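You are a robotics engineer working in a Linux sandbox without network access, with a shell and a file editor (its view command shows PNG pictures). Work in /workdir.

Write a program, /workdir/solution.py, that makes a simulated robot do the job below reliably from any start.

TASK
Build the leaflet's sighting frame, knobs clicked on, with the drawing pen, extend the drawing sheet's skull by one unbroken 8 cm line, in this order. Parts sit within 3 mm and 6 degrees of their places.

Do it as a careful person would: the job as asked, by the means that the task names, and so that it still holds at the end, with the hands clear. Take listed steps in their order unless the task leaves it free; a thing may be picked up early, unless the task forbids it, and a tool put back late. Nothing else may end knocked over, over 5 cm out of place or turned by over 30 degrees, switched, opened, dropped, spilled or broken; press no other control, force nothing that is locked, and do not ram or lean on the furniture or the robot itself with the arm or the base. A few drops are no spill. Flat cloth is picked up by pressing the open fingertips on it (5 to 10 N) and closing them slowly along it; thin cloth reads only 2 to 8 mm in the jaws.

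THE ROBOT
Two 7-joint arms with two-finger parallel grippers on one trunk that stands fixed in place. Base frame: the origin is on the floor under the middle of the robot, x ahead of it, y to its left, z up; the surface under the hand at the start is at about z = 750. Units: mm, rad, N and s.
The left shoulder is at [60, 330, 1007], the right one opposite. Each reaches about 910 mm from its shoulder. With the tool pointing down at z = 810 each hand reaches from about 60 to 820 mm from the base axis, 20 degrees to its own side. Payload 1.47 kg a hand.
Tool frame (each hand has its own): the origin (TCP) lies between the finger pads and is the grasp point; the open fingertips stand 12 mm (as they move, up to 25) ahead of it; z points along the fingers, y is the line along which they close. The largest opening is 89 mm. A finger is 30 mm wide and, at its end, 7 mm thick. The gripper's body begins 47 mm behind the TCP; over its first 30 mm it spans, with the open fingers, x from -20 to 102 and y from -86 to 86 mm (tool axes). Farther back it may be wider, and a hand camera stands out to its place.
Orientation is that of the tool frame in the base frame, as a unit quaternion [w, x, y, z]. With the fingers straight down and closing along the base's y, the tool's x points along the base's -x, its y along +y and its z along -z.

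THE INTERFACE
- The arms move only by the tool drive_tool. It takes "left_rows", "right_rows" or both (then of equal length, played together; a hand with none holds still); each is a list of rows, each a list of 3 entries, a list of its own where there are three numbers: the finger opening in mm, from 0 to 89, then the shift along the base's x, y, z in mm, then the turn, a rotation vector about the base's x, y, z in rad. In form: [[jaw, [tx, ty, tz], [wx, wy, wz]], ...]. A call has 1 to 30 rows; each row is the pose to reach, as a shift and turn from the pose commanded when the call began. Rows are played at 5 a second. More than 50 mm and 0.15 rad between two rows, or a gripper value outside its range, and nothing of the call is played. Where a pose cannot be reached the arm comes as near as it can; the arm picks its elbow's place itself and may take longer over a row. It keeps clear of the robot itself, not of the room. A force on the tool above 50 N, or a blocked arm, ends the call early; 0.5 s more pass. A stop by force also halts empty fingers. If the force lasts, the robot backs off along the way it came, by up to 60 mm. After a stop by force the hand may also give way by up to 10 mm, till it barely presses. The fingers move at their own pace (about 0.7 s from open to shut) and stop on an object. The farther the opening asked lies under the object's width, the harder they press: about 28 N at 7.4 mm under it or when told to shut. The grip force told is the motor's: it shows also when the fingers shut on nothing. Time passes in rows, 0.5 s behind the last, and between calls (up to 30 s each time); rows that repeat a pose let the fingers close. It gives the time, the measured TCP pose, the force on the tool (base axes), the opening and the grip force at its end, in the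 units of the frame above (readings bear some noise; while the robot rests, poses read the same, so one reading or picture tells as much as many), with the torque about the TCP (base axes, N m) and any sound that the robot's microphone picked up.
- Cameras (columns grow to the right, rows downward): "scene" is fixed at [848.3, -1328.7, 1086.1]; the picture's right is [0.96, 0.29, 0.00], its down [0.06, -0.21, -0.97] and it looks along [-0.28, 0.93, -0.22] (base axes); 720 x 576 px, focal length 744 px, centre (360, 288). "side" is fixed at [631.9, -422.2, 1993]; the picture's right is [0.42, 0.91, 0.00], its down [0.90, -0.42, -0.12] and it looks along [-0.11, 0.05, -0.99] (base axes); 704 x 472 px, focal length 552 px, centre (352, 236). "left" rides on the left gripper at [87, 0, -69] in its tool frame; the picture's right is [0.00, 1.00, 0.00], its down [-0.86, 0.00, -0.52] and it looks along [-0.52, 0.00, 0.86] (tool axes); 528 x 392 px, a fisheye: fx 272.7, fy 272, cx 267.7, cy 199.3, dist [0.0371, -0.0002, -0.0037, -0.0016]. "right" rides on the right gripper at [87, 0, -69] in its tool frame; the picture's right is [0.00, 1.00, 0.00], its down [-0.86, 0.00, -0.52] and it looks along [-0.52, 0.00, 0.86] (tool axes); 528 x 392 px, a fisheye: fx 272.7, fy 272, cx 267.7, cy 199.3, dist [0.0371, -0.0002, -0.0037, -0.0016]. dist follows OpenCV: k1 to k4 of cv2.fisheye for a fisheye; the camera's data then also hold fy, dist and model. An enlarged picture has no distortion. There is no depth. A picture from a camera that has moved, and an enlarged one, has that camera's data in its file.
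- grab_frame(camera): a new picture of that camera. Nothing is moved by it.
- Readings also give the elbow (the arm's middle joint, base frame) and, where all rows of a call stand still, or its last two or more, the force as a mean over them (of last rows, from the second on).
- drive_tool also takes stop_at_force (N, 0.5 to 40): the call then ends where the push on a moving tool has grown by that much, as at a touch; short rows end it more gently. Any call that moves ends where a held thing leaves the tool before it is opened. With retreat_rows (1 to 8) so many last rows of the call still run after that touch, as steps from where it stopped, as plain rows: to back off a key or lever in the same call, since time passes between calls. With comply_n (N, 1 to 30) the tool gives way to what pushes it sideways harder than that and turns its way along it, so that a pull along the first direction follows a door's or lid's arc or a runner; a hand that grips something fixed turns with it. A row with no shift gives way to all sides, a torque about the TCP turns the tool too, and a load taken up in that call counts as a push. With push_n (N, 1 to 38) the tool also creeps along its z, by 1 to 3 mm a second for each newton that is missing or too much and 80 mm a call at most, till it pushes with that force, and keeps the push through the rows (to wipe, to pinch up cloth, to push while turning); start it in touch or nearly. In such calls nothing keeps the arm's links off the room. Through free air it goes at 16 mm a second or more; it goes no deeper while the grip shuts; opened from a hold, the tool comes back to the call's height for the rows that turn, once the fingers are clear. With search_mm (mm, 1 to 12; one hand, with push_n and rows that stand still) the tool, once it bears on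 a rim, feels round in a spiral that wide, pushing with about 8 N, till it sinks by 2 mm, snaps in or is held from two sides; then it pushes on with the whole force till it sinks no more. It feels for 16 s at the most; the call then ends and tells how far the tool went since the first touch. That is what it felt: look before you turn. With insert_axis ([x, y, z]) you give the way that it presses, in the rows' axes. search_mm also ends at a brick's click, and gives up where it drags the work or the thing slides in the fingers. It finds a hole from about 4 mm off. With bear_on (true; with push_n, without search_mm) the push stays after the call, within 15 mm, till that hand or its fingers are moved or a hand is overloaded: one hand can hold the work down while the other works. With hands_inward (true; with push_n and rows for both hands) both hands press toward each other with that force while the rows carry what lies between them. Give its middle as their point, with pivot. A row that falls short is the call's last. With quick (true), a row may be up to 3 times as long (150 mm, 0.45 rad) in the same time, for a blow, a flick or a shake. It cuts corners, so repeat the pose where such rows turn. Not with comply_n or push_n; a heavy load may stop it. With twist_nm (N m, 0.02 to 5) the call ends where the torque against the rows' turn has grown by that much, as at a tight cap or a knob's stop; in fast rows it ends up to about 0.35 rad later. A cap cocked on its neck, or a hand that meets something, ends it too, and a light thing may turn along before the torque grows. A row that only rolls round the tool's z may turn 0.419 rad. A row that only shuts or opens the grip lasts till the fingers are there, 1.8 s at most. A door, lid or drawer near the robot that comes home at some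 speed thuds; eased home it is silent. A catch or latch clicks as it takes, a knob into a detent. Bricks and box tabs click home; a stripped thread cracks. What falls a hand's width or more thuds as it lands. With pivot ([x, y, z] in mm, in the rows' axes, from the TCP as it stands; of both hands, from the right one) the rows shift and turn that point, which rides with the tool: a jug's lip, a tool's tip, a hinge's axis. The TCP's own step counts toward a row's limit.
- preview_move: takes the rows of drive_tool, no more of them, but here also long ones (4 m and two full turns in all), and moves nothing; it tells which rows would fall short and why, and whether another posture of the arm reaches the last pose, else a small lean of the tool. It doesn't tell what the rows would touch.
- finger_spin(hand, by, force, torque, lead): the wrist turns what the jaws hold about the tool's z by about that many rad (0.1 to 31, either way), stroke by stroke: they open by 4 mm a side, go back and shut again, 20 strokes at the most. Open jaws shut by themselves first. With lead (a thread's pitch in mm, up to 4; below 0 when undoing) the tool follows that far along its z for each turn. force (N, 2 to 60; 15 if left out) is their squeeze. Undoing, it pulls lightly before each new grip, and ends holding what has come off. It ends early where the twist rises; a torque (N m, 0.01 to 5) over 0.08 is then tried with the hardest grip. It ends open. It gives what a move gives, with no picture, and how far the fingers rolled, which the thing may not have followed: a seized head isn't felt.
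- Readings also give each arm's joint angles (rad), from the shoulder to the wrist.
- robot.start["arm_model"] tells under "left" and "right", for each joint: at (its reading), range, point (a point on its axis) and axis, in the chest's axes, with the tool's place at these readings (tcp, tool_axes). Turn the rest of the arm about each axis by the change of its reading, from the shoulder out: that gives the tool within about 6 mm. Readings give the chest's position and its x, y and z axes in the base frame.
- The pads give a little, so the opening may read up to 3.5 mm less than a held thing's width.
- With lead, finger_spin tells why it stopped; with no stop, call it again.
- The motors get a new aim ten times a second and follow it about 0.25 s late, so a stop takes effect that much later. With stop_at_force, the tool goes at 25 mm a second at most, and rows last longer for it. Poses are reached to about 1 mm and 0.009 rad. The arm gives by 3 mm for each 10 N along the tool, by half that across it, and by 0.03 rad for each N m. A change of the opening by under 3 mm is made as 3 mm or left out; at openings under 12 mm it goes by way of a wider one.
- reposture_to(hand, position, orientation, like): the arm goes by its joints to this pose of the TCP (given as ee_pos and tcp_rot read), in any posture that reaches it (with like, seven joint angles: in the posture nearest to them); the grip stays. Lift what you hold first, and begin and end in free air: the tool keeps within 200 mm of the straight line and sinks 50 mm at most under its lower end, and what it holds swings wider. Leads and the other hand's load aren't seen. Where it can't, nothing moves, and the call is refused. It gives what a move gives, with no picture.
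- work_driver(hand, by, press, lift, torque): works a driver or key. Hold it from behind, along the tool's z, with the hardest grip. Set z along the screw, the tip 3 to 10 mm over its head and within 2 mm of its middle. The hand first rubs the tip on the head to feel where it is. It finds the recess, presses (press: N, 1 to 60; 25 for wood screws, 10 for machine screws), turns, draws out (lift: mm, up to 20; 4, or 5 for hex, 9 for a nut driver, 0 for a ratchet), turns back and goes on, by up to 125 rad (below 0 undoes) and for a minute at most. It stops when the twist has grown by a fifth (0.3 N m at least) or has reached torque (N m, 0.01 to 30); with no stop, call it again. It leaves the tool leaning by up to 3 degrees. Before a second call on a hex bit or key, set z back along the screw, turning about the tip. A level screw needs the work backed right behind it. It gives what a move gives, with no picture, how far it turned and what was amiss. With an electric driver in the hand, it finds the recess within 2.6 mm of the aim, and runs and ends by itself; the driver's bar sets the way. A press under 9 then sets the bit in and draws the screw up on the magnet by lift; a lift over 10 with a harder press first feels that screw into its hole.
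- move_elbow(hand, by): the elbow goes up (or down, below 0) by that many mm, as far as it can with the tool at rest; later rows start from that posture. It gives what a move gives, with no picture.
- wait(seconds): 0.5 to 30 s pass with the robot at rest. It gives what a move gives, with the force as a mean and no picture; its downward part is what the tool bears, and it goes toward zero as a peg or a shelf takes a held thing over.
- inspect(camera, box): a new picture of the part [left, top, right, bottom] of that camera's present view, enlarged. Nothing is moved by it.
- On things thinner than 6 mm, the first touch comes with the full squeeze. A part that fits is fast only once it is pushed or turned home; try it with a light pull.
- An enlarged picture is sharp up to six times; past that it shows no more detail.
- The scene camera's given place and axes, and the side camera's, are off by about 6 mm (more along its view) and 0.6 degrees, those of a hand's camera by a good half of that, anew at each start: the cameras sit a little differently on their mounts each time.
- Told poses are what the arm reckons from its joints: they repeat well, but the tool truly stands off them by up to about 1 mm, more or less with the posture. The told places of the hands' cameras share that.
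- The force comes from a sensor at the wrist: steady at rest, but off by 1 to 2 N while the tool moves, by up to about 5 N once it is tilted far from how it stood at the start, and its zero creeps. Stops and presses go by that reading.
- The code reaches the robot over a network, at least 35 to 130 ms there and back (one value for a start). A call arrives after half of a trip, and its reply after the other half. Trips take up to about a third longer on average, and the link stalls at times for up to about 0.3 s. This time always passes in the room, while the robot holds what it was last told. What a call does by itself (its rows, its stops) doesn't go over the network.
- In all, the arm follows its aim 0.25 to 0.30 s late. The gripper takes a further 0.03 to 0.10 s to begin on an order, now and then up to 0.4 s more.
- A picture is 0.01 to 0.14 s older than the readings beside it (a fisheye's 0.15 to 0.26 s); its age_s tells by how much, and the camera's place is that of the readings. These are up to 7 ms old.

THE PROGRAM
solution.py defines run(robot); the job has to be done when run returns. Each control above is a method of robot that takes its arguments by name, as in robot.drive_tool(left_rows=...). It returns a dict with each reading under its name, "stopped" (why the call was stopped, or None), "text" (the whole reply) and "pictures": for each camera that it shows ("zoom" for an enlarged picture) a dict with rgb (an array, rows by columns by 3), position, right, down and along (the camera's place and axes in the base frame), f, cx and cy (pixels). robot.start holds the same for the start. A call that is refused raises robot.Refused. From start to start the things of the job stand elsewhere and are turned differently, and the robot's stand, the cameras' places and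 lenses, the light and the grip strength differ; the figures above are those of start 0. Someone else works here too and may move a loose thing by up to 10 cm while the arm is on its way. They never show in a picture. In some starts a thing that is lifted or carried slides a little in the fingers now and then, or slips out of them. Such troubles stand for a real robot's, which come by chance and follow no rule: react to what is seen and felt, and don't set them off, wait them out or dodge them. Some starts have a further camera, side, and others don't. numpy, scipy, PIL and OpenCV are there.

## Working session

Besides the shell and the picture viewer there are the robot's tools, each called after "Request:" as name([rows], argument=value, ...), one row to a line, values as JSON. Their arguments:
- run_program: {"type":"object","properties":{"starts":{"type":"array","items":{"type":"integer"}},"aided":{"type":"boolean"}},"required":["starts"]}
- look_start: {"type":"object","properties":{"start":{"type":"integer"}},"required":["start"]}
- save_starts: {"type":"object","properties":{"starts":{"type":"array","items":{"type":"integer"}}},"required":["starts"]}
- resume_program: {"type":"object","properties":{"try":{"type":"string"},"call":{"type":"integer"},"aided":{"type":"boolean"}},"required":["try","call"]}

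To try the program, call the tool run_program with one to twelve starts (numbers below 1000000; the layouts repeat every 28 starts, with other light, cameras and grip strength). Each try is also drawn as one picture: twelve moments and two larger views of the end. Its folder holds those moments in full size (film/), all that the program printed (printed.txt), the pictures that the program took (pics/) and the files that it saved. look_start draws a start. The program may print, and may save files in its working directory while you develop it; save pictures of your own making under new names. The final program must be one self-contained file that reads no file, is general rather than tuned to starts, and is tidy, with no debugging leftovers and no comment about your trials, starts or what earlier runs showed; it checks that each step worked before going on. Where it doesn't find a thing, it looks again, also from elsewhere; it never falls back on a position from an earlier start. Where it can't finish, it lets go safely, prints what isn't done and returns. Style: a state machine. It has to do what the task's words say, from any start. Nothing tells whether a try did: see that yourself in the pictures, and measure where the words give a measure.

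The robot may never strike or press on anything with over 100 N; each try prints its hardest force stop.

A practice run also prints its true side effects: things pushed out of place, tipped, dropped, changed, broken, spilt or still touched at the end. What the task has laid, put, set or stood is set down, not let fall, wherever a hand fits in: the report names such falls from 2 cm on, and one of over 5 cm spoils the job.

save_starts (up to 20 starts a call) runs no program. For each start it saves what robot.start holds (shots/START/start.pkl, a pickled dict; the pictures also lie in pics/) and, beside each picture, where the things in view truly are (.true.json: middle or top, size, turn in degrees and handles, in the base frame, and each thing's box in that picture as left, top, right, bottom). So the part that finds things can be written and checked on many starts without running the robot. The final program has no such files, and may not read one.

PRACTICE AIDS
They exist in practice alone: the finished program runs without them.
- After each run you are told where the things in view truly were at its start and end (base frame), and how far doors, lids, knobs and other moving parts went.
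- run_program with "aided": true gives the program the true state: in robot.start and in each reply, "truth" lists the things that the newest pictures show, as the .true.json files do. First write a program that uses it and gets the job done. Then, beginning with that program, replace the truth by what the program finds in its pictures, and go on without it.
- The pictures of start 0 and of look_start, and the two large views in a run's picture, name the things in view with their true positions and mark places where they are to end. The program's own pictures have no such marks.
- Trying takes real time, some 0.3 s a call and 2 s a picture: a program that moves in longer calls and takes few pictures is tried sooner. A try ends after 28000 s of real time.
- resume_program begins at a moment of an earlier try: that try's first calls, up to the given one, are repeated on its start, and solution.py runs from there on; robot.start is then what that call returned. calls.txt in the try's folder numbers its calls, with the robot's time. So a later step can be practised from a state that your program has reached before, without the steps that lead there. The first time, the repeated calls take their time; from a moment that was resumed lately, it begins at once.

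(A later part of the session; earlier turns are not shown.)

Request:
run_program(starts=[102,103,104,105,106,107,108,109,110,111,115,119])

```text
start 102: the program ran to its end; ended at 793 s after 476 calls; force stops 0; side effects: none; picture: runs/048_start102/film.png
truly, at the start (base frame, mm): frame base middle [429.0, -227.0, 761.0], turned -175.0 degrees; grooved post middle [442.0, 76.0, 836.0], turned -102.0 degrees; grooved post middle [427.0, 3.0, 836.0], turned -102.0 degrees; bottom rail middle [339.0, 246.0, 778.0], turned -102.0 degrees; grid pane middle [469.0, 214.0, 806.0], turned -102.0 degrees; top rail middle [401.0, 223.0, 780.0], turned -102.0 degrees; sight rod middle [375.0, 75.0, 790.0], turned -102.0 degrees; sight sleeve middle [298.0, -196.0, 770.0], turned 173.0 degrees; peep sight middle [297.0, 142.0, 792.0], turned -102.0 degrees; post knob middle [300.0, 81.0, 778.0], turned -102.0 degrees; post knob middle [288.0, 22.0, 778.0], turned -102.0 degrees; drawing pen middle [695.0, 49.0, 756.0], turned -179.0 degrees; drawing sheet middle [700.0, -104.0, 750.0], its own corners [[552.0, 101.0, 750.0], [550.0, -310.0, 758.0], [848.0, -310.0, 754.0], [848.0, 110.0, 754.0]], 100% lying open; frame board middle [375.0, 147.0, 764.0], turned -102.0 degrees; pen cap middle [694.0, 108.0, 758.0], turned -179.0 degrees; brown wrapping paper middle [674.0, 353.0, 752.0], its own corners [[553.0, 465.0, 750.0], [608.0, 241.0, 752.0], [800.0, 229.0, 753.0], [740.0, 534.0, 756.0]], 100% lying open
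truly, at the end (base frame, mm): frame base middle [428.0, -227.0, 761.0], turned -175.0 degrees; grooved post middle [352.0, -282.0, 836.0], turned 4.0 degrees; grooved post middle [512.0, -268.0, 836.0], turned -175.0 degrees; bottom rail middle [432.0, -275.0, 782.0], turned -175.0 degrees; grid pane middle [432.0, -276.0, 844.0], turned -175.0 degrees; top rail middle [432.0, -275.0, 902.0], turned -175.0 degrees; sight rod middle [423.0, -176.0, 790.0], turned -103.0 degrees; sight sleeve middle [423.0, -176.0, 792.0], turned 179.0 degrees; peep sight middle [424.0, -175.0, 836.0], turned -175.0 degrees; post knob middle [512.0, -268.0, 917.0], turned -176.0 degrees; post knob middle [352.0, -282.0, 917.0], turned -176.0 degrees; drawing pen middle [695.0, 48.0, 756.0], turned -179.0 degrees; drawing sheet middle [699.0, -104.0, 750.0], its own corners [[552.0, 101.0, 750.0], [550.0, -310.0, 758.0], [848.0, -310.0, 754.0], [848.0, 110.0, 754.0]], 100% lying open; frame leaflet middle [364.0, -570.0, 883.0], turned -92.0 degrees
Setback: the top rail has slid in the jaws
The frame is built and the line is drawn.

start 103: the program ran to its end; ended at 858 s after 506 calls; force stops 0; side effects: none; picture: runs/048_start103/film.png
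truly, at the start (base frame, mm): frame base middle [419.0, -177.0, 761.0], turned -78.0 degrees; grooved post middle [450.0, 121.0, 836.0], turned -98.0 degrees; grooved post middle [439.0, 47.0, 836.0], turned -98.0 degrees; bottom rail middle [337.0, 284.0, 778.0], turned -98.0 degrees; grid pane middle [468.0, 260.0, 806.0], turned -98.0 degrees; top rail middle [400.0, 265.0, 780.0], turned -98.0 degrees; sight rod middle [383.0, 115.0, 790.0], turned -98.0 degrees; sight sleeve middle [246.0, -93.0, 770.0], turned -156.0 degrees; peep sight middle [301.0, 178.0, 792.0], turned -98.0 degrees; post knob middle [308.0, 116.0, 778.0], turned -98.0 degrees; post knob middle [325.0, -82.0, 760.0], turned -97.0 degrees; drawing pen middle [697.0, 25.0, 756.0], turned -173.0 degrees; drawing sheet middle [700.0, -104.0, 750.0], its own corners [[552.0, 101.0, 750.0], [550.0, -310.0, 758.0], [848.0, -310.0, 754.0], [848.0, 110.0, 754.0]], 100% lying open; frame board middle [378.0, 187.0, 764.0], turned -98.0 degrees; graphite pencil middle [666.0, -373.0, 754.0], turned -2.0 degrees; pen cap middle [690.0, 84.0, 758.0], turned -173.0 degrees
truly, at the end (base frame, mm): frame base middle [420.0, -176.0, 761.0], turned -79.0 degrees; grooved post middle [482.0, -245.0, 836.0], turned -79.0 degrees; grooved post middle [452.0, -88.0, 836.0], turned -79.0 degrees; bottom rail middle [466.0, -166.0, 782.0], turned -79.0 degrees; grid pane middle [467.0, -167.0, 844.0], turned -79.0 degrees; top rail middle [467.0, -166.0, 902.0], turned -79.0 degrees; sight rod middle [368.0, -186.0, 790.0], turned -29.0 degrees; sight sleeve middle [368.0, -186.0, 792.0], turned 170.0 degrees; peep sight middle [368.0, -187.0, 836.0], turned -79.0 degrees; post knob middle [452.0,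 -88.0, 917.0], turned -124.0 degrees; post knob middle [482.0, -245.0, 917.0], turned -131.0 degrees; drawing pen middle [700.0, 27.0, 756.0], turned -174.0 degrees; drawing sheet middle [701.0, -103.0, 750.0], its own corners [[555.0, 103.0, 750.0], [550.0, -308.0, 758.0], [848.0, -310.0, 754.0], [851.0, 110.0, 754.0]], 100% lying open; frame leaflet middle [345.0, -560.0, 883.0], turned -91.0 degrees
Setback: the sight rod stops 14 mm short of its seat
Setback: the peep sight slipped out of the fingers
The frame is built and the line is drawn.

start 104: the program ran to its end; ended at 1437 s after 779 calls; force stops 0; side effects: none; picture: runs/048_start104/film.png
truly, at the start (base frame, mm): frame base middle [424.0, -238.0, 761.0], turned 11.0 degrees; grooved post middle [436.0, 23.0, 836.0], turned -85.0 degrees; grooved post middle [442.0, -51.0, 836.0], turned -85.0 degrees; bottom rail middle [288.0, 156.0, 778.0], turned -85.0 degrees; grid pane middle [421.0, 163.0, 806.0], turned -85.0 degrees; top rail middle [354.0, 152.0, 780.0], turned -85.0 degrees; sight rod middle [372.0, 3.0, 790.0], turned -85.0 degrees; sight sleeve middle [378.0, -62.0, 788.0], turned -85.0 degrees; peep sight middle [278.0, 45.0, 792.0], turned -85.0 degrees; post knob middle [298.0, -14.0, 778.0], turned -85.0 degrees; post knob middle [241.0, -149.0, 760.0], turned 120.0 degrees; drawing pen middle [697.0, -24.0, 756.0], turned -173.0 degrees; drawing sheet middle [700.0, -154.0, 750.0], its own corners [[552.0, 51.0, 750.0], [550.0, -359.0, 758.0], [848.0, -360.0, 754.0], [848.0, 60.0, 754.0]], 100% lying open; frame board middle [351.0, 71.0, 764.0], turned -85.0 degrees; pen cap middle [690.0, 34.0, 758.0], turned -173.0 degrees; graphite pencil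 middle [666.0, -423.0, 754.0], turned -2.0 degrees
truly, at the end (base frame, mm): frame base middle [424.0, -238.0, 761.0], turned 11.0 degrees; grooved post middle [493.0, -176.0, 836.0], turned -169.0 degrees; grooved post middle [336.0, -207.0, 836.0], turned 11.0 degrees; bottom rail middle [414.0, -191.0, 782.0], turned -169.0 degrees; grid pane middle [414.0, -192.0, 844.0], turned -169.0 degrees; top rail middle [415.0, -191.0, 902.0], turned -169.0 degrees; sight rod middle [434.0, -290.0, 790.0], turned 80.0 degrees; sight sleeve middle [434.0, -290.0, 792.0], turned -169.0 degrees; peep sight middle [434.0, -290.0, 836.0], turned 11.0 degrees; post knob middle [336.0, -207.0, 917.0], turned 148.0 degrees; post knob middle [493.0, -176.0, 917.0], turned 70.0 degrees; drawing pen middle [692.0, -25.0, 756.0], turned -173.0 degrees; drawing sheet middle [699.0, -154.0, 750.0], its own corners [[550.0, 49.0, 750.0], [551.0, -362.0, 758.0], [850.0, -359.0, 754.0], [845.0, 61.0, 754.0]], 100% lying open; frame leaflet middle [363.0, -642.0, 883.0], turned -90.0 degrees
Setback: the grid pane has slid in the jaws
Setback: the knob slipped out of the fingers
Setback: the peep sight has slid in the jaws
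The frame is built and the line is drawn.

start 105: the program ran to its end; ended at 716 s after 442 calls; force stops 0; side effects: none; picture: runs/048_start105/film.png
truly, at the start (base frame, mm): frame base middle [355.0, -258.0, 761.0], turned -54.0 degrees; grooved post middle [453.0, 38.0, 836.0], turned -80.0 degrees; grooved post middle [466.0, -36.0, 836.0], turned -80.0 degrees; bottom rail middle [296.0, 158.0, 778.0], turned -80.0 degrees; grid pane middle [428.0, 176.0, 806.0], turned -80.0 degrees; top rail middle [362.0, 159.0, 780.0], turned -80.0 degrees; sight rod middle [392.0, 12.0, 790.0], turned -80.0 degrees; sight sleeve middle [403.0, -52.0, 788.0], turned -80.0 degrees; peep sight middle [295.0, 47.0, 792.0], turned -80.0 degrees; post knob middle [320.0, -10.0, 778.0], turned -80.0 degrees; post knob middle [330.0, -69.0, 778.0], turned -80.0 degrees; drawing pen middle [693.0, -71.0, 756.0], turned -178.0 degrees; drawing sheet middle [700.0, -204.0, 750.0], its own corners [[552.0, 1.0, 750.0], [550.0, -410.0, 758.0], [848.0, -410.0, 754.0], [848.0, 10.0, 754.0]], 100% lying open; frame board middle [365.0, 79.0, 764.0], turned -80.0 degrees; graphite pencil middle [666.0, -473.0, 754.0], turned -2.0 degrees; brown wrapping paper middle [674.0, 253.0, 752.0], its own corners [[553.0, 365.0, 750.0], [608.0, 141.0, 752.0], [800.0, 129.0, 753.0], [740.0, 434.0, 756.0]], 100% lying open
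truly, at the end (base frame, mm): frame base middle [355.0, -258.0, 761.0], turned -54.0 degrees; grooved post middle [440.0, -295.0, 836.0], turned -54.0 degrees; grooved post middle [347.0, -165.0, 836.0], turned 126.0 degrees; bottom rail middle [394.0, -230.0, 782.0], turned -54.0 degrees; grid pane middle [394.0, -230.0, 844.0], turned -54.0 degrees; top rail middle [394.0, -230.0, 902.0], turned -54.0 degrees; sight rod middle [312.0, -289.0, 790.0], turned -55.0 degrees; sight sleeve middle [312.0, -289.0, 792.0], turned -54.0 degrees; peep sight middle [312.0, -289.0, 836.0], turned -54.0 degrees; post knob middle [347.0, -165.0, 917.0], turned -99.0 degrees; post knob middle [440.0, -295.0, 917.0], turned 81.0 degrees; drawing pen middle [693.0, -71.0, 756.0], turned -178.0 degrees; drawing sheet middle [700.0, -204.0, 750.0], its own corners [[553.0, 1.0, 750.0], [549.0, -409.0, 758.0], [848.0, -411.0, 754.0], [849.0, 9.0, 754.0]], 100% lying open; frame leaflet middle [356.0, -698.0, 883.0], turned -88.0 degrees
Setback: the pen cannot be seen from the side
The frame is built and the line is drawn.

start 106: the program ran to its end; ended at 618 s after 382 calls; force stops 0; side effects: none; picture: runs/048_start106/film.png
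truly, at the start (base frame, mm): frame base middle [351.0, -230.0, 761.0], turned 157.0 degrees; grooved post middle [467.0, 70.0, 836.0], turned -79.0 degrees; grooved post middle [482.0, -3.0, 836.0], turned -79.0 degrees; bottom rail middle [306.0, 186.0, 778.0], turned -79.0 degrees; grid pane middle [437.0, 207.0, 806.0], turned -79.0 degrees; top rail middle [371.0, 189.0, 780.0], turned -79.0 degrees; sight rod middle [406.0, 43.0, 790.0], turned -79.0 degrees; sight sleeve middle [419.0, -21.0, 788.0], turned -79.0 degrees; peep sight middle [308.0, 74.0, 792.0], turned -79.0 degrees; post knob middle [335.0, 18.0, 778.0], turned -79.0 degrees; post knob middle [347.0, -41.0, 778.0], turned -79.0 degrees; drawing pen middle [697.0, -25.0, 756.0], turned -173.0 degrees; drawing sheet middle [700.0, -154.0, 750.0], its own corners [[552.0, 51.0, 750.0], [550.0, -360.0, 758.0], [848.0, -360.0, 754.0], [848.0, 60.0, 754.0]], 100% lying open; frame board middle [377.0, 108.0, 764.0], turned -79.0 degrees; brown wrapping paper middle [674.0, 303.0, 752.0], its own corners [[553.0, 415.0, 750.0], [608.0, 191.0, 752.0], [800.0, 179.0, 753.0], [740.0, 484.0, 756.0]], 100% lying open; buff packing paper middle [709.0, 308.0, 752.0], its own corners [[589.0, 474.0, 756.0], [594.0, 161.0, 760.0], [824.0, 154.0, 761.0], [829.0, 474.0, 756.0]], 100% lying open
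truly, at the end (base frame, mm): frame base middle [351.0, -230.0, 761.0], turned 157.0 degrees; grooved post middle [258.0, -243.0, 836.0], turned 157.0 degrees; grooved post middle [405.0, -307.0, 836.0], turned -23.0 degrees; bottom rail middle [331.0, -275.0, 782.0], turned -23.0 degrees; grid pane middle [332.0, -275.0, 844.0], turned -24.0 degrees; top rail middle [332.0, -275.0, 902.0], turned -24.0 degrees; sight rod middle [371.0, -183.0, 790.0], turned 44.0 degrees; sight sleeve middle [371.0, -183.0, 792.0], turned -24.0 degrees; peep sight middle [371.0, -183.0, 836.0], turned -24.0 degrees; post knob middle [405.0, -307.0, 917.0], turned 112.0 degrees; post knob middle [258.0, -243.0, 917.0], turned -113.0 degrees; drawing pen middle [698.0, -24.0, 756.0], turned -174.0 degrees; drawing sheet middle [702.0, -154.0, 750.0], its own corners [[559.0, 55.0, 750.0], [547.0, -356.0, 758.0], [845.0, -364.0, 754.0], [855.0, 56.0, 754.0]], 100% lying open; frame leaflet middle [376.0, -629.0, 883.0], turned -86.0 degrees
The frame is built and the line is drawn.

start 107: the program ran to its end; ended at 721 s after 446 calls; force stops 0; side effects: none; picture: runs/048_start107/film.png
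truly, at the start (base frame, mm): frame base middle [365.0, -233.0, 761.0], turned -86.0 degrees; grooved post middle [435.0, 64.0, 836.0], turned -91.0 degrees; grooved post middle [434.0, -11.0, 836.0], turned -91.0 degrees; bottom rail middle [301.0, 211.0, 778.0], turned -91.0 degrees; grid pane middle [434.0, 205.0, 806.0], turned -91.0 degrees; top rail middle [366.0, 200.0, 780.0], turned -91.0 degrees; sight rod middle [370.0, 50.0, 790.0], turned -91.0 degrees; sight sleeve middle [369.0, -15.0, 788.0], turned -91.0 degrees; peep sight middle [280.0, 101.0, 792.0], turned -91.0 degrees; post knob middle [295.0, 41.0, 778.0], turned -91.0 degrees; post knob middle [294.0, -19.0, 778.0], turned -91.0 degrees; drawing pen middle [697.0, -25.0, 756.0], turned -173.0 degrees; drawing sheet middle [700.0, -154.0, 750.0], its own corners [[552.0, 51.0, 750.0], [550.0, -360.0, 758.0], [848.0, -360.0, 754.0], [848.0, 60.0, 754.0]], 100% lying open; frame board middle [355.0, 120.0, 764.0], turned -91.0 degrees; brown wrapping paper middle [674.0, 303.0, 752.0], its own corners [[553.0, 415.0, 750.0], [608.0, 191.0, 752.0], [800.0, 179.0, 753.0], [740.0, 484.0, 756.0]], 100% lying open; pen cap middle [690.0, 34.0, 758.0], turned -173.0 degrees
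truly, at the end (base frame, mm): frame base middle [365.0, -233.0, 761.0], turned -86.0 degrees; grooved post middle [419.0, -309.0, 836.0], turned -86.0 degrees; grooved post middle [407.0, -150.0, 836.0], turned 94.0 degrees; bottom rail middle [413.0, -229.0, 782.0], turned -86.0 degrees; grid pane middle [413.0, -230.0, 844.0], turned 94.0 degrees; top rail middle [414.0, -230.0, 902.0], turned 94.0 degrees; sight rod middle [313.0, -237.0, 791.0], turned -86.0 degrees; sight sleeve middle [313.0, -237.0, 792.0], turned -86.0 degrees; peep sight middle [313.0, -236.0, 836.0], turned -86.0 degrees; post knob middle [407.0, -150.0, 917.0], turned 50.0 degrees; post knob middle [419.0, -309.0, 917.0], turned -176.0 degrees; drawing pen middle [696.0, -23.0, 756.0], turned -173.0 degrees; drawing sheet middle [697.0, -153.0, 750.0], its own corners [[548.0, 50.0, 750.0], [550.0, -360.0, 758.0], [848.0, -358.0, 754.0], [844.0, 62.0, 754.0]], 100% lying open; frame leaflet middle [360.0, -610.0, 883.0], turned -94.0 degrees
Setback: the post has slid in the jaws
The frame is built and the line is drawn.

start 108: the program ran to its end; ended at 678 s after 414 calls; force stops 0; side effects: none; picture: runs/048_start108/film.png
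truly, at the start (base frame, mm): frame base middle [442.0, -188.0, 761.0], turned -87.0 degrees; grooved post middle [528.0, 81.0, 836.0], turned -92.0 degrees; grooved post middle [524.0, 6.0, 836.0], turned -92.0 degrees; bottom rail middle [399.0, 231.0, 778.0], turned -92.0 degrees; grid pane middle [531.0, 221.0, 806.0], turned -92.0 degrees; top rail middle [463.0, 219.0, 780.0], turned -92.0 degrees; sight rod middle [462.0, 69.0, 790.0], turned -92.0 degrees; sight sleeve middle [307.0, -221.0, 770.0], turned -68.0 degrees; peep sight middle [374.0, 122.0, 792.0], turned -92.0 degrees; post knob middle [387.0, 62.0, 778.0], turned -92.0 degrees; post knob middle [384.0, 2.0, 778.0], turned -92.0 degrees; drawing pen middle [745.0, -24.0, 756.0], turned -179.0 degrees; drawing sheet middle [750.0, -154.0, 750.0], its own corners [[602.0, 51.0, 750.0], [600.0, -360.0, 758.0], [898.0, -360.0, 754.0], [898.0, 60.0, 754.0]], 100% lying open; frame board middle [450.0, 139.0, 764.0], turned -92.0 degrees
truly, at the end (base frame, mm): frame base middle [442.0, -189.0, 761.0], turned -87.0 degrees; grooved post middle [494.0, -266.0, 836.0], turned -87.0 degrees; grooved post middle [487.0, -106.0, 836.0], turned 93.0 degrees; bottom rail middle [491.0, -186.0, 782.0], turned 93.0 degrees; grid pane middle [490.0, -186.0, 844.0], turned 93.0 degrees; top rail middle [490.0, -186.0, 902.0], turned -87.0 degrees; sight rod middle [390.0, -191.0, 790.0], turned -36.0 degrees; sight sleeve middle [391.0, -191.0, 792.0], turned -88.0 degrees; peep sight middle [391.0, -191.0, 836.0], turned 93.0 degrees; post knob middle [487.0, -106.0, 917.0], turned -87.0 degrees; post knob middle [494.0, -266.0, 917.0], turned 92.0 degrees; drawing pen middle [747.0, -24.0, 756.0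], turned -179.0 degrees; drawing sheet middle [751.0, -155.0, 750.0], its own corners [[602.0, 49.0, 750.0], [603.0, -362.0, 758.0], [902.0, -360.0, 754.0], [897.0, 60.0, 754.0]], 100% lying open; frame leaflet middle [417.0, -564.0, 883.0], turned -92.0 degrees
The frame is built and the line is drawn.

start 109: the program ran to its end; ended at 894 s after 502 calls; force stops 0; side effects: none; picture: runs/048_start109/film.png
truly, at the start (base frame, mm): frame base middle [407.0, -253.0, 761.0], turned -80.0 degrees; grooved post middle [444.0, 31.0, 836.0], turned -98.0 degrees; grooved post middle [434.0, -43.0, 836.0], turned -98.0 degrees; bottom rail middle [330.0, 193.0, 778.0], turned -98.0 degrees; grid pane middle [462.0, 170.0, 806.0], turned -98.0 degrees; top rail middle [393.0, 174.0, 780.0], turned -98.0 degrees; sight rod middle [378.0, 25.0, 790.0], turned -98.0 degrees; sight sleeve middle [369.0, -39.0, 788.0], turned -98.0 degrees; peep sight middle [295.0, 87.0, 792.0], turned -98.0 degrees; post knob middle [302.0, 25.0, 778.0], turned -98.0 degrees; post knob middle [265.0, -144.0, 760.0], turned 6.0 degrees; drawing pen middle [697.0, -24.0, 756.0], turned -173.0 degrees; drawing sheet middle [700.0, -154.0, 750.0], its own corners [[552.0, 51.0, 750.0], [550.0, -359.0, 758.0], [848.0, -360.0, 754.0], [848.0, 60.0, 754.0]], 100% lying open; graphite pencil middle [666.0, -423.0, 754.0], turned -2.0 degrees; frame board middle [372.0, 96.0, 764.0], turned -98.0 degrees; dip pen middle [665.0, -477.0, 754.0], turned 95.0 degrees
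truly, at the end (base frame, mm): frame base middle [407.0, -253.0, 761.0], turned -80.0 degrees; grooved post middle [469.0, -324.0, 836.0], turned -80.0 degrees; grooved post middle [440.0, -166.0, 836.0], turned 101.0 degrees; bottom rail middle [455.0, -244.0, 782.0], turned -80.0 degrees; grid pane middle [454.0, -245.0, 844.0], turned -79.0 degrees; top rail middle [454.0, -245.0, 902.0], turned -80.0 degrees; sight rod middle [378.0, 25.0, 790.0], turned -98.0 degrees; sight sleeve middle [369.0, -39.0, 788.0], turned -98.0 degrees; peep sight middle [295.0, 87.0, 792.0], turned -98.0 degrees; post knob middle [438.0, -187.0, 917.0], turned -143.0 degrees; post knob middle [265.0, -144.0, 760.0], turned 6.0 degrees; drawing pen middle [697.0, -24.0, 756.0], turned -173.0 degrees; drawing sheet middle [700.0, -154.0, 750.0], its own corners [[552.0, 51.0, 750.0], [550.0, -359.0, 758.0], [848.0, -360.0, 754.0], [848.0, 60.0, 754.0]], 100% lying open; frame leaflet middle [360.0, -624.0, 883.0], turned -88.0 degrees
Setback: the knob slipped out of the fingers
Setback: the knob has slid in the jaws
Setback: the knob is not in its place
The knob cannot be found.
Not done: seating the knob, seating the knob, seating the sight rod, seating the sight sleeve, seating the peep sight, drawing the line.

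start 110: the program ran to its end; ended at 661 s after 423 calls; force stops 0; side effects: none; picture: runs/048_start110/film.png
truly, at the start (base frame, mm): frame base middle [435.0, -189.0, 761.0], turned -84.0 degrees; grooved post middle [474.0, 114.0, 836.0], turned -90.0 degrees; grooved post middle [473.0, 39.0, 836.0], turned -90.0 degrees; bottom rail middle [340.0, 260.0, 778.0], turned -90.0 degrees; grid pane middle [473.0, 254.0, 806.0], turned -90.0 degrees; top rail middle [405.0, 249.0, 780.0], turned -90.0 degrees; sight rod middle [409.0, 99.0, 790.0], turned -90.0 degrees; sight sleeve middle [408.0, 34.0, 788.0], turned -90.0 degrees; peep sight middle [319.0, 150.0, 792.0], turned -90.0 degrees; post knob middle [334.0, 90.0, 778.0], turned -90.0 degrees; post knob middle [333.0, 30.0, 778.0], turned -90.0 degrees; drawing pen middle [747.0, 25.0, 756.0], turned -173.0 degrees; drawing sheet middle [750.0, -104.0, 750.0], its own corners [[602.0, 101.0, 750.0], [600.0, -310.0, 758.0], [898.0, -310.0, 754.0], [898.0, 110.0, 754.0]], 100% lying open; frame board middle [394.0, 169.0, 764.0], turned -90.0 degrees
truly, at the end (base frame, mm): frame base middle [435.0, -189.0, 761.0], turned -84.0 degrees; grooved post middle [492.0, -263.0, 836.0], turned -84.0 degrees; grooved post middle [475.0, -104.0, 836.0], turned 96.0 degrees; bottom rail middle [483.0, -183.0, 782.0], turned -84.0 degrees; grid pane middle [483.0, -183.0, 844.0], turned -84.0 degrees; top rail middle [484.0, -183.0, 902.0], turned -84.0 degrees; sight rod middle [384.0, -194.0, 790.0], turned -16.0 degrees; sight sleeve middle [384.0, -194.0, 792.0], turned -114.0 degrees; peep sight middle [384.0, -194.0, 836.0], turned -84.0 degrees; post knob middle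 [475.0, -104.0, 917.0], turned -84.0 degrees; post knob middle [492.0, -263.0, 917.0], turned -166.0 degrees; drawing pen middle [747.0, 25.0, 756.0], turned -173.0 degrees; drawing sheet middle [752.0, -104.0, 750.0], its own corners [[608.0, 103.0, 750.0], [598.0, -307.0, 758.0], [896.0, -313.0, 754.0], [904.0, 107.0, 754.0]], 100% lying open; frame leaflet middle [429.0, -587.0, 883.0], turned -89.0 degrees
Setback: the grid pane has slid in the jaws
The frame is built and the line is drawn.

start 111: the program ran to its end; ended at 597 s after 394 calls; force stops 0; side effects: none; picture: runs/048_start111/film.png
truly, at the start (base frame, mm): frame base middle [401.0, -301.0, 761.0], turned -73.0 degrees; grooved post middle [524.0, 8.0, 836.0], turned -84.0 degrees; grooved post middle [532.0, -66.0, 836.0], turned -84.0 degrees; bottom rail middle [374.0, 138.0, 778.0], turned -84.0 degrees; grid pane middle [507.0, 147.0, 806.0], turned -84.0 degrees; top rail middle [439.0, 135.0, 780.0], turned -84.0 degrees; sight rod middle [461.0, -14.0, 790.0], turned -84.0 degrees; sight sleeve middle [468.0, -78.0, 788.0], turned -84.0 degrees; peep sight middle [366.0, 26.0, 792.0], turned -84.0 degrees; post knob middle [387.0, -32.0, 778.0], turned -84.0 degrees; post knob middle [394.0, -91.0, 778.0], turned -84.0 degrees; drawing pen middle [745.0, -48.0, 756.0], turned 180.0 degrees; drawing sheet middle [750.0, -204.0, 750.0], its own corners [[602.0, 1.0, 750.0], [600.0, -410.0, 758.0], [898.0, -410.0, 754.0], [898.0, 10.0, 754.0]], 100% lying open; frame board middle [438.0, 54.0, 764.0], turned -84.0 degrees; frame leaflet middle [408.0, -659.0, 883.0], turned -87.0 degrees; graphite pencil middle [716.0, -473.0, 754.0], turned -2.0 degrees
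truly, at the end (base frame, mm): frame base middle [401.0, -301.0, 761.0], turned -73.0 degrees; grooved post middle [471.0, -363.0, 836.0], turned -73.0 degrees; grooved post middle [423.0, -210.0, 836.0], turned 107.0 degrees; bottom rail middle [447.0, -286.0, 782.0], turned -73.0 degrees; grid pane middle [446.0, -286.0, 844.0], turned -73.0 degrees; top rail middle [447.0, -287.0, 902.0], turned -73.0 degrees; sight rod middle [351.0, -316.0, 791.0], turned -50.0 degrees; sight sleeve middle [352.0, -316.0, 792.0], turned -28.0 degrees; peep sight middle [352.0, -316.0, 836.0], turned -73.0 degrees; post knob middle [423.0, -210.0, 917.0], turned -73.0 degrees; post knob middle [471.0, -363.0, 917.0], turned 17.0 degrees; drawing pen middle [743.0, -47.0, 756.0], turned -179.0 degrees; drawing sheet middle [749.0, -203.0, 750.0], its own corners [[600.0, 1.0, 750.0], [601.0, -410.0, 758.0], [899.0, -408.0, 754.0], [895.0, 12.0, 754.0]], 100% lying open; frame leaflet middle [408.0, -659.0, 883.0], turned -87.0 degrees
The frame is built and the line is drawn.

start 115: the program ran to its end; ended at 731 s after 442 calls; force stops 0; side effects: none; picture: runs/048_start115/film.png
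truly, at the start (base frame, mm): frame base middle [401.0, -321.0, 761.0], turned 0.0 degrees; grooved post middle [478.0, 28.0, 836.0], turned -90.0 degrees; grooved post middle [478.0, -47.0, 836.0], turned -90.0 degrees; bottom rail middle [343.0, 173.0, 778.0], turned -90.0 degrees; grid pane middle [476.0, 168.0, 806.0], turned -90.0 degrees; top rail middle [408.0, 163.0, 780.0], turned -90.0 degrees; sight rod middle [413.0, 13.0, 790.0], turned -90.0 degrees; sight sleeve middle [413.0, -52.0, 788.0], turned -90.0 degrees; peep sight middle [323.0, 63.0, 792.0], turned -90.0 degrees; post knob middle [338.0, 3.0, 778.0], turned -90.0 degrees; post knob middle [346.0, -236.0, 760.0], turned 3.0 degrees; drawing pen middle [697.0, -75.0, 756.0], turned -173.0 degrees; drawing sheet middle [700.0, -204.0, 750.0], its own corners [[552.0, 1.0, 750.0], [550.0, -410.0, 758.0], [848.0, -410.0, 754.0], [848.0, 10.0, 754.0]], 100% lying open; frame board middle [398.0, 83.0, 764.0], turned -90.0 degrees; pen cap middle [690.0, -16.0, 758.0], turned -173.0 degrees; brown wrapping paper middle [674.0, 253.0, 752.0], its own corners [[553.0, 365.0, 750.0], [608.0, 141.0, 752.0], [800.0, 129.0, 753.0], [740.0, 434.0, 756.0]], 100% lying open
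truly, at the end (base frame, mm): frame base middle [401.0, -321.0, 761.0], turned 0.0 degrees; grooved post middle [481.0, -273.0, 836.0], turned -180.0 degrees; grooved post middle [321.0, -273.0, 836.0], turned 0.0 degrees; bottom rail middle [402.0, -273.0, 782.0], turned -180.0 degrees; grid pane middle [400.0, -273.0, 844.0], turned -180.0 degrees; top rail middle [402.0, -273.0, 902.0], turned -180.0 degrees; sight rod middle [402.0, -372.0, 790.0], turned -179.0 degrees; sight sleeve middle [402.0, -372.0, 792.0], turned -68.0 degrees; peep sight middle [402.0, -372.0, 836.0], turned -180.0 degrees; post knob middle [321.0, -273.0, 917.0], turned 136.0 degrees; post knob middle [481.0, -273.0, 917.0], turned 3.0 degrees; drawing pen middle [696.0, -75.0, 756.0], turned -173.0 degrees; drawing sheet middle [698.0, -204.0, 750.0], its own corners [[549.0, -1.0, 750.0], [551.0, -411.0, 758.0], [849.0, -409.0, 754.0], [845.0, 11.0, 754.0]], 100% lying open; frame leaflet middle [362.0, -658.0, 883.0], turned -83.0 degrees
Setback: the pen cannot be seen from the side
The frame is built and the line is drawn.

start 119: the program ran to its end; ended at 1118 s after 606 calls; force stops 0; side effects: none; picture: runs/048_start119/film.png
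truly, at the start (base frame, mm): frame base middle [425.0, -335.0, 761.0], turned -80.0 degrees; grooved post middle [517.0, -51.0, 836.0], turned -97.0 degrees; grooved post middle [508.0, -125.0, 836.0], turned -97.0 degrees; bottom rail middle [400.0, 110.0, 778.0], turned -97.0 degrees; grid pane middle [532.0, 89.0, 806.0], turned -97.0 degrees; top rail middle [463.0, 92.0, 780.0], turned -97.0 degrees; sight rod middle [450.0, -58.0, 790.0], turned -97.0 degrees; sight sleeve middle [442.0, -122.0, 788.0], turned -97.0 degrees; peep sight middle [367.0, 3.0, 792.0], turned -97.0 degrees; post knob middle [375.0, -58.0, 778.0], turned -97.0 degrees; post knob middle [367.0, -118.0, 778.0], turned -97.0 degrees; drawing pen middle [742.0, -125.0, 756.0], turned 180.0 degrees; drawing sheet middle [750.0, -254.0, 750.0], its own corners [[602.0, -49.0, 750.0], [600.0, -460.0, 758.0], [898.0, -460.0, 754.0], [898.0, -40.0, 754.0]], 100% lying open; frame board middle [444.0, 14.0, 764.0], turned -97.0 degrees; frame leaflet middle [402.0, -683.0, 883.0], turned -93.0 degrees; graphite pencil middle [716.0, -523.0, 754.0], turned -2.0 degrees
truly, at the end (base frame, mm): frame base middle [425.0, -335.0, 761.0], turned -80.0 degrees; grooved post middle [487.0, -406.0, 836.0], turned -80.0 degrees; grooved post middle [459.0, -248.0, 836.0], turned 100.0 degrees; bottom rail middle [472.0, -326.0, 782.0], turned -80.0 degrees; grid pane middle [472.0, -327.0, 844.0], turned 100.0 degrees; top rail middle [473.0, -327.0, 902.0], turned -80.0 degrees; sight rod middle [374.0, -344.0, 790.0], turned -54.0 degrees; sight sleeve middle [375.0, -344.0, 792.0], turned -35.0 degrees; peep sight middle [375.0, -344.0, 836.0], turned -79.0 degrees; post knob middle [459.0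, -248.0, 917.0], turned -80.0 degrees; post knob middle [487.0, -406.0, 917.0], turned -170.0 degrees; drawing pen middle [739.0, -126.0, 756.0], turned 180.0 degrees; drawing sheet middle [747.0, -253.0, 750.0], its own corners [[597.0, -51.0, 750.0], [602.0, -462.0, 758.0], [900.0, -457.0, 754.0], [892.0, -37.0, 754.0]], 100% lying open; frame leaflet middle [402.0, -683.0, 883.0], turned -93.0 degrees
Setback: the grid pane stops 5 mm short of its seat
Setback: the grid pane has slid in the jaws
Setback: the grid pane stops 103 mm short of its seat
Setback: the sight rod slipped out of the fingers
The frame is built and the line is drawn.
```

```bash
cd /workdir && md5sum solution.py && wc -l solution.py && ls runs | tail -30 && ls runs/048_start109 && cat runs/048_start109/printed.txt && ls runs/048_start109/pics | wc -l
```

```text
95613351fcfeffa33c1f5fad4034ffde  solution.py
2572 solution.py
046_start88
046_start89
046_start90
046_start91
046_start92
046_start93
047_start100
047_start101
047_start86
047_start87
047_start90
047_start91
047_start94
047_start95
047_start96
047_start97
047_start98
047_start99
048_start102
048_start103
048_start104
048_start105
048_start106
048_start107
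048_start108
048_start109
048_start110
048_start111
048_start115
048_start119
calls.txt
film
film.png
pics
printed.txt
solution.py
Setback: the knob slipped out of the fingers
Setback: the knob has slid in the jaws
Setback: the knob is not in its place
The knob cannot be found.
Not done: seating the knob, seating the knob, seating the sight rod, seating the sight sleeve, seating the peep sight, drawing the line.
202
```

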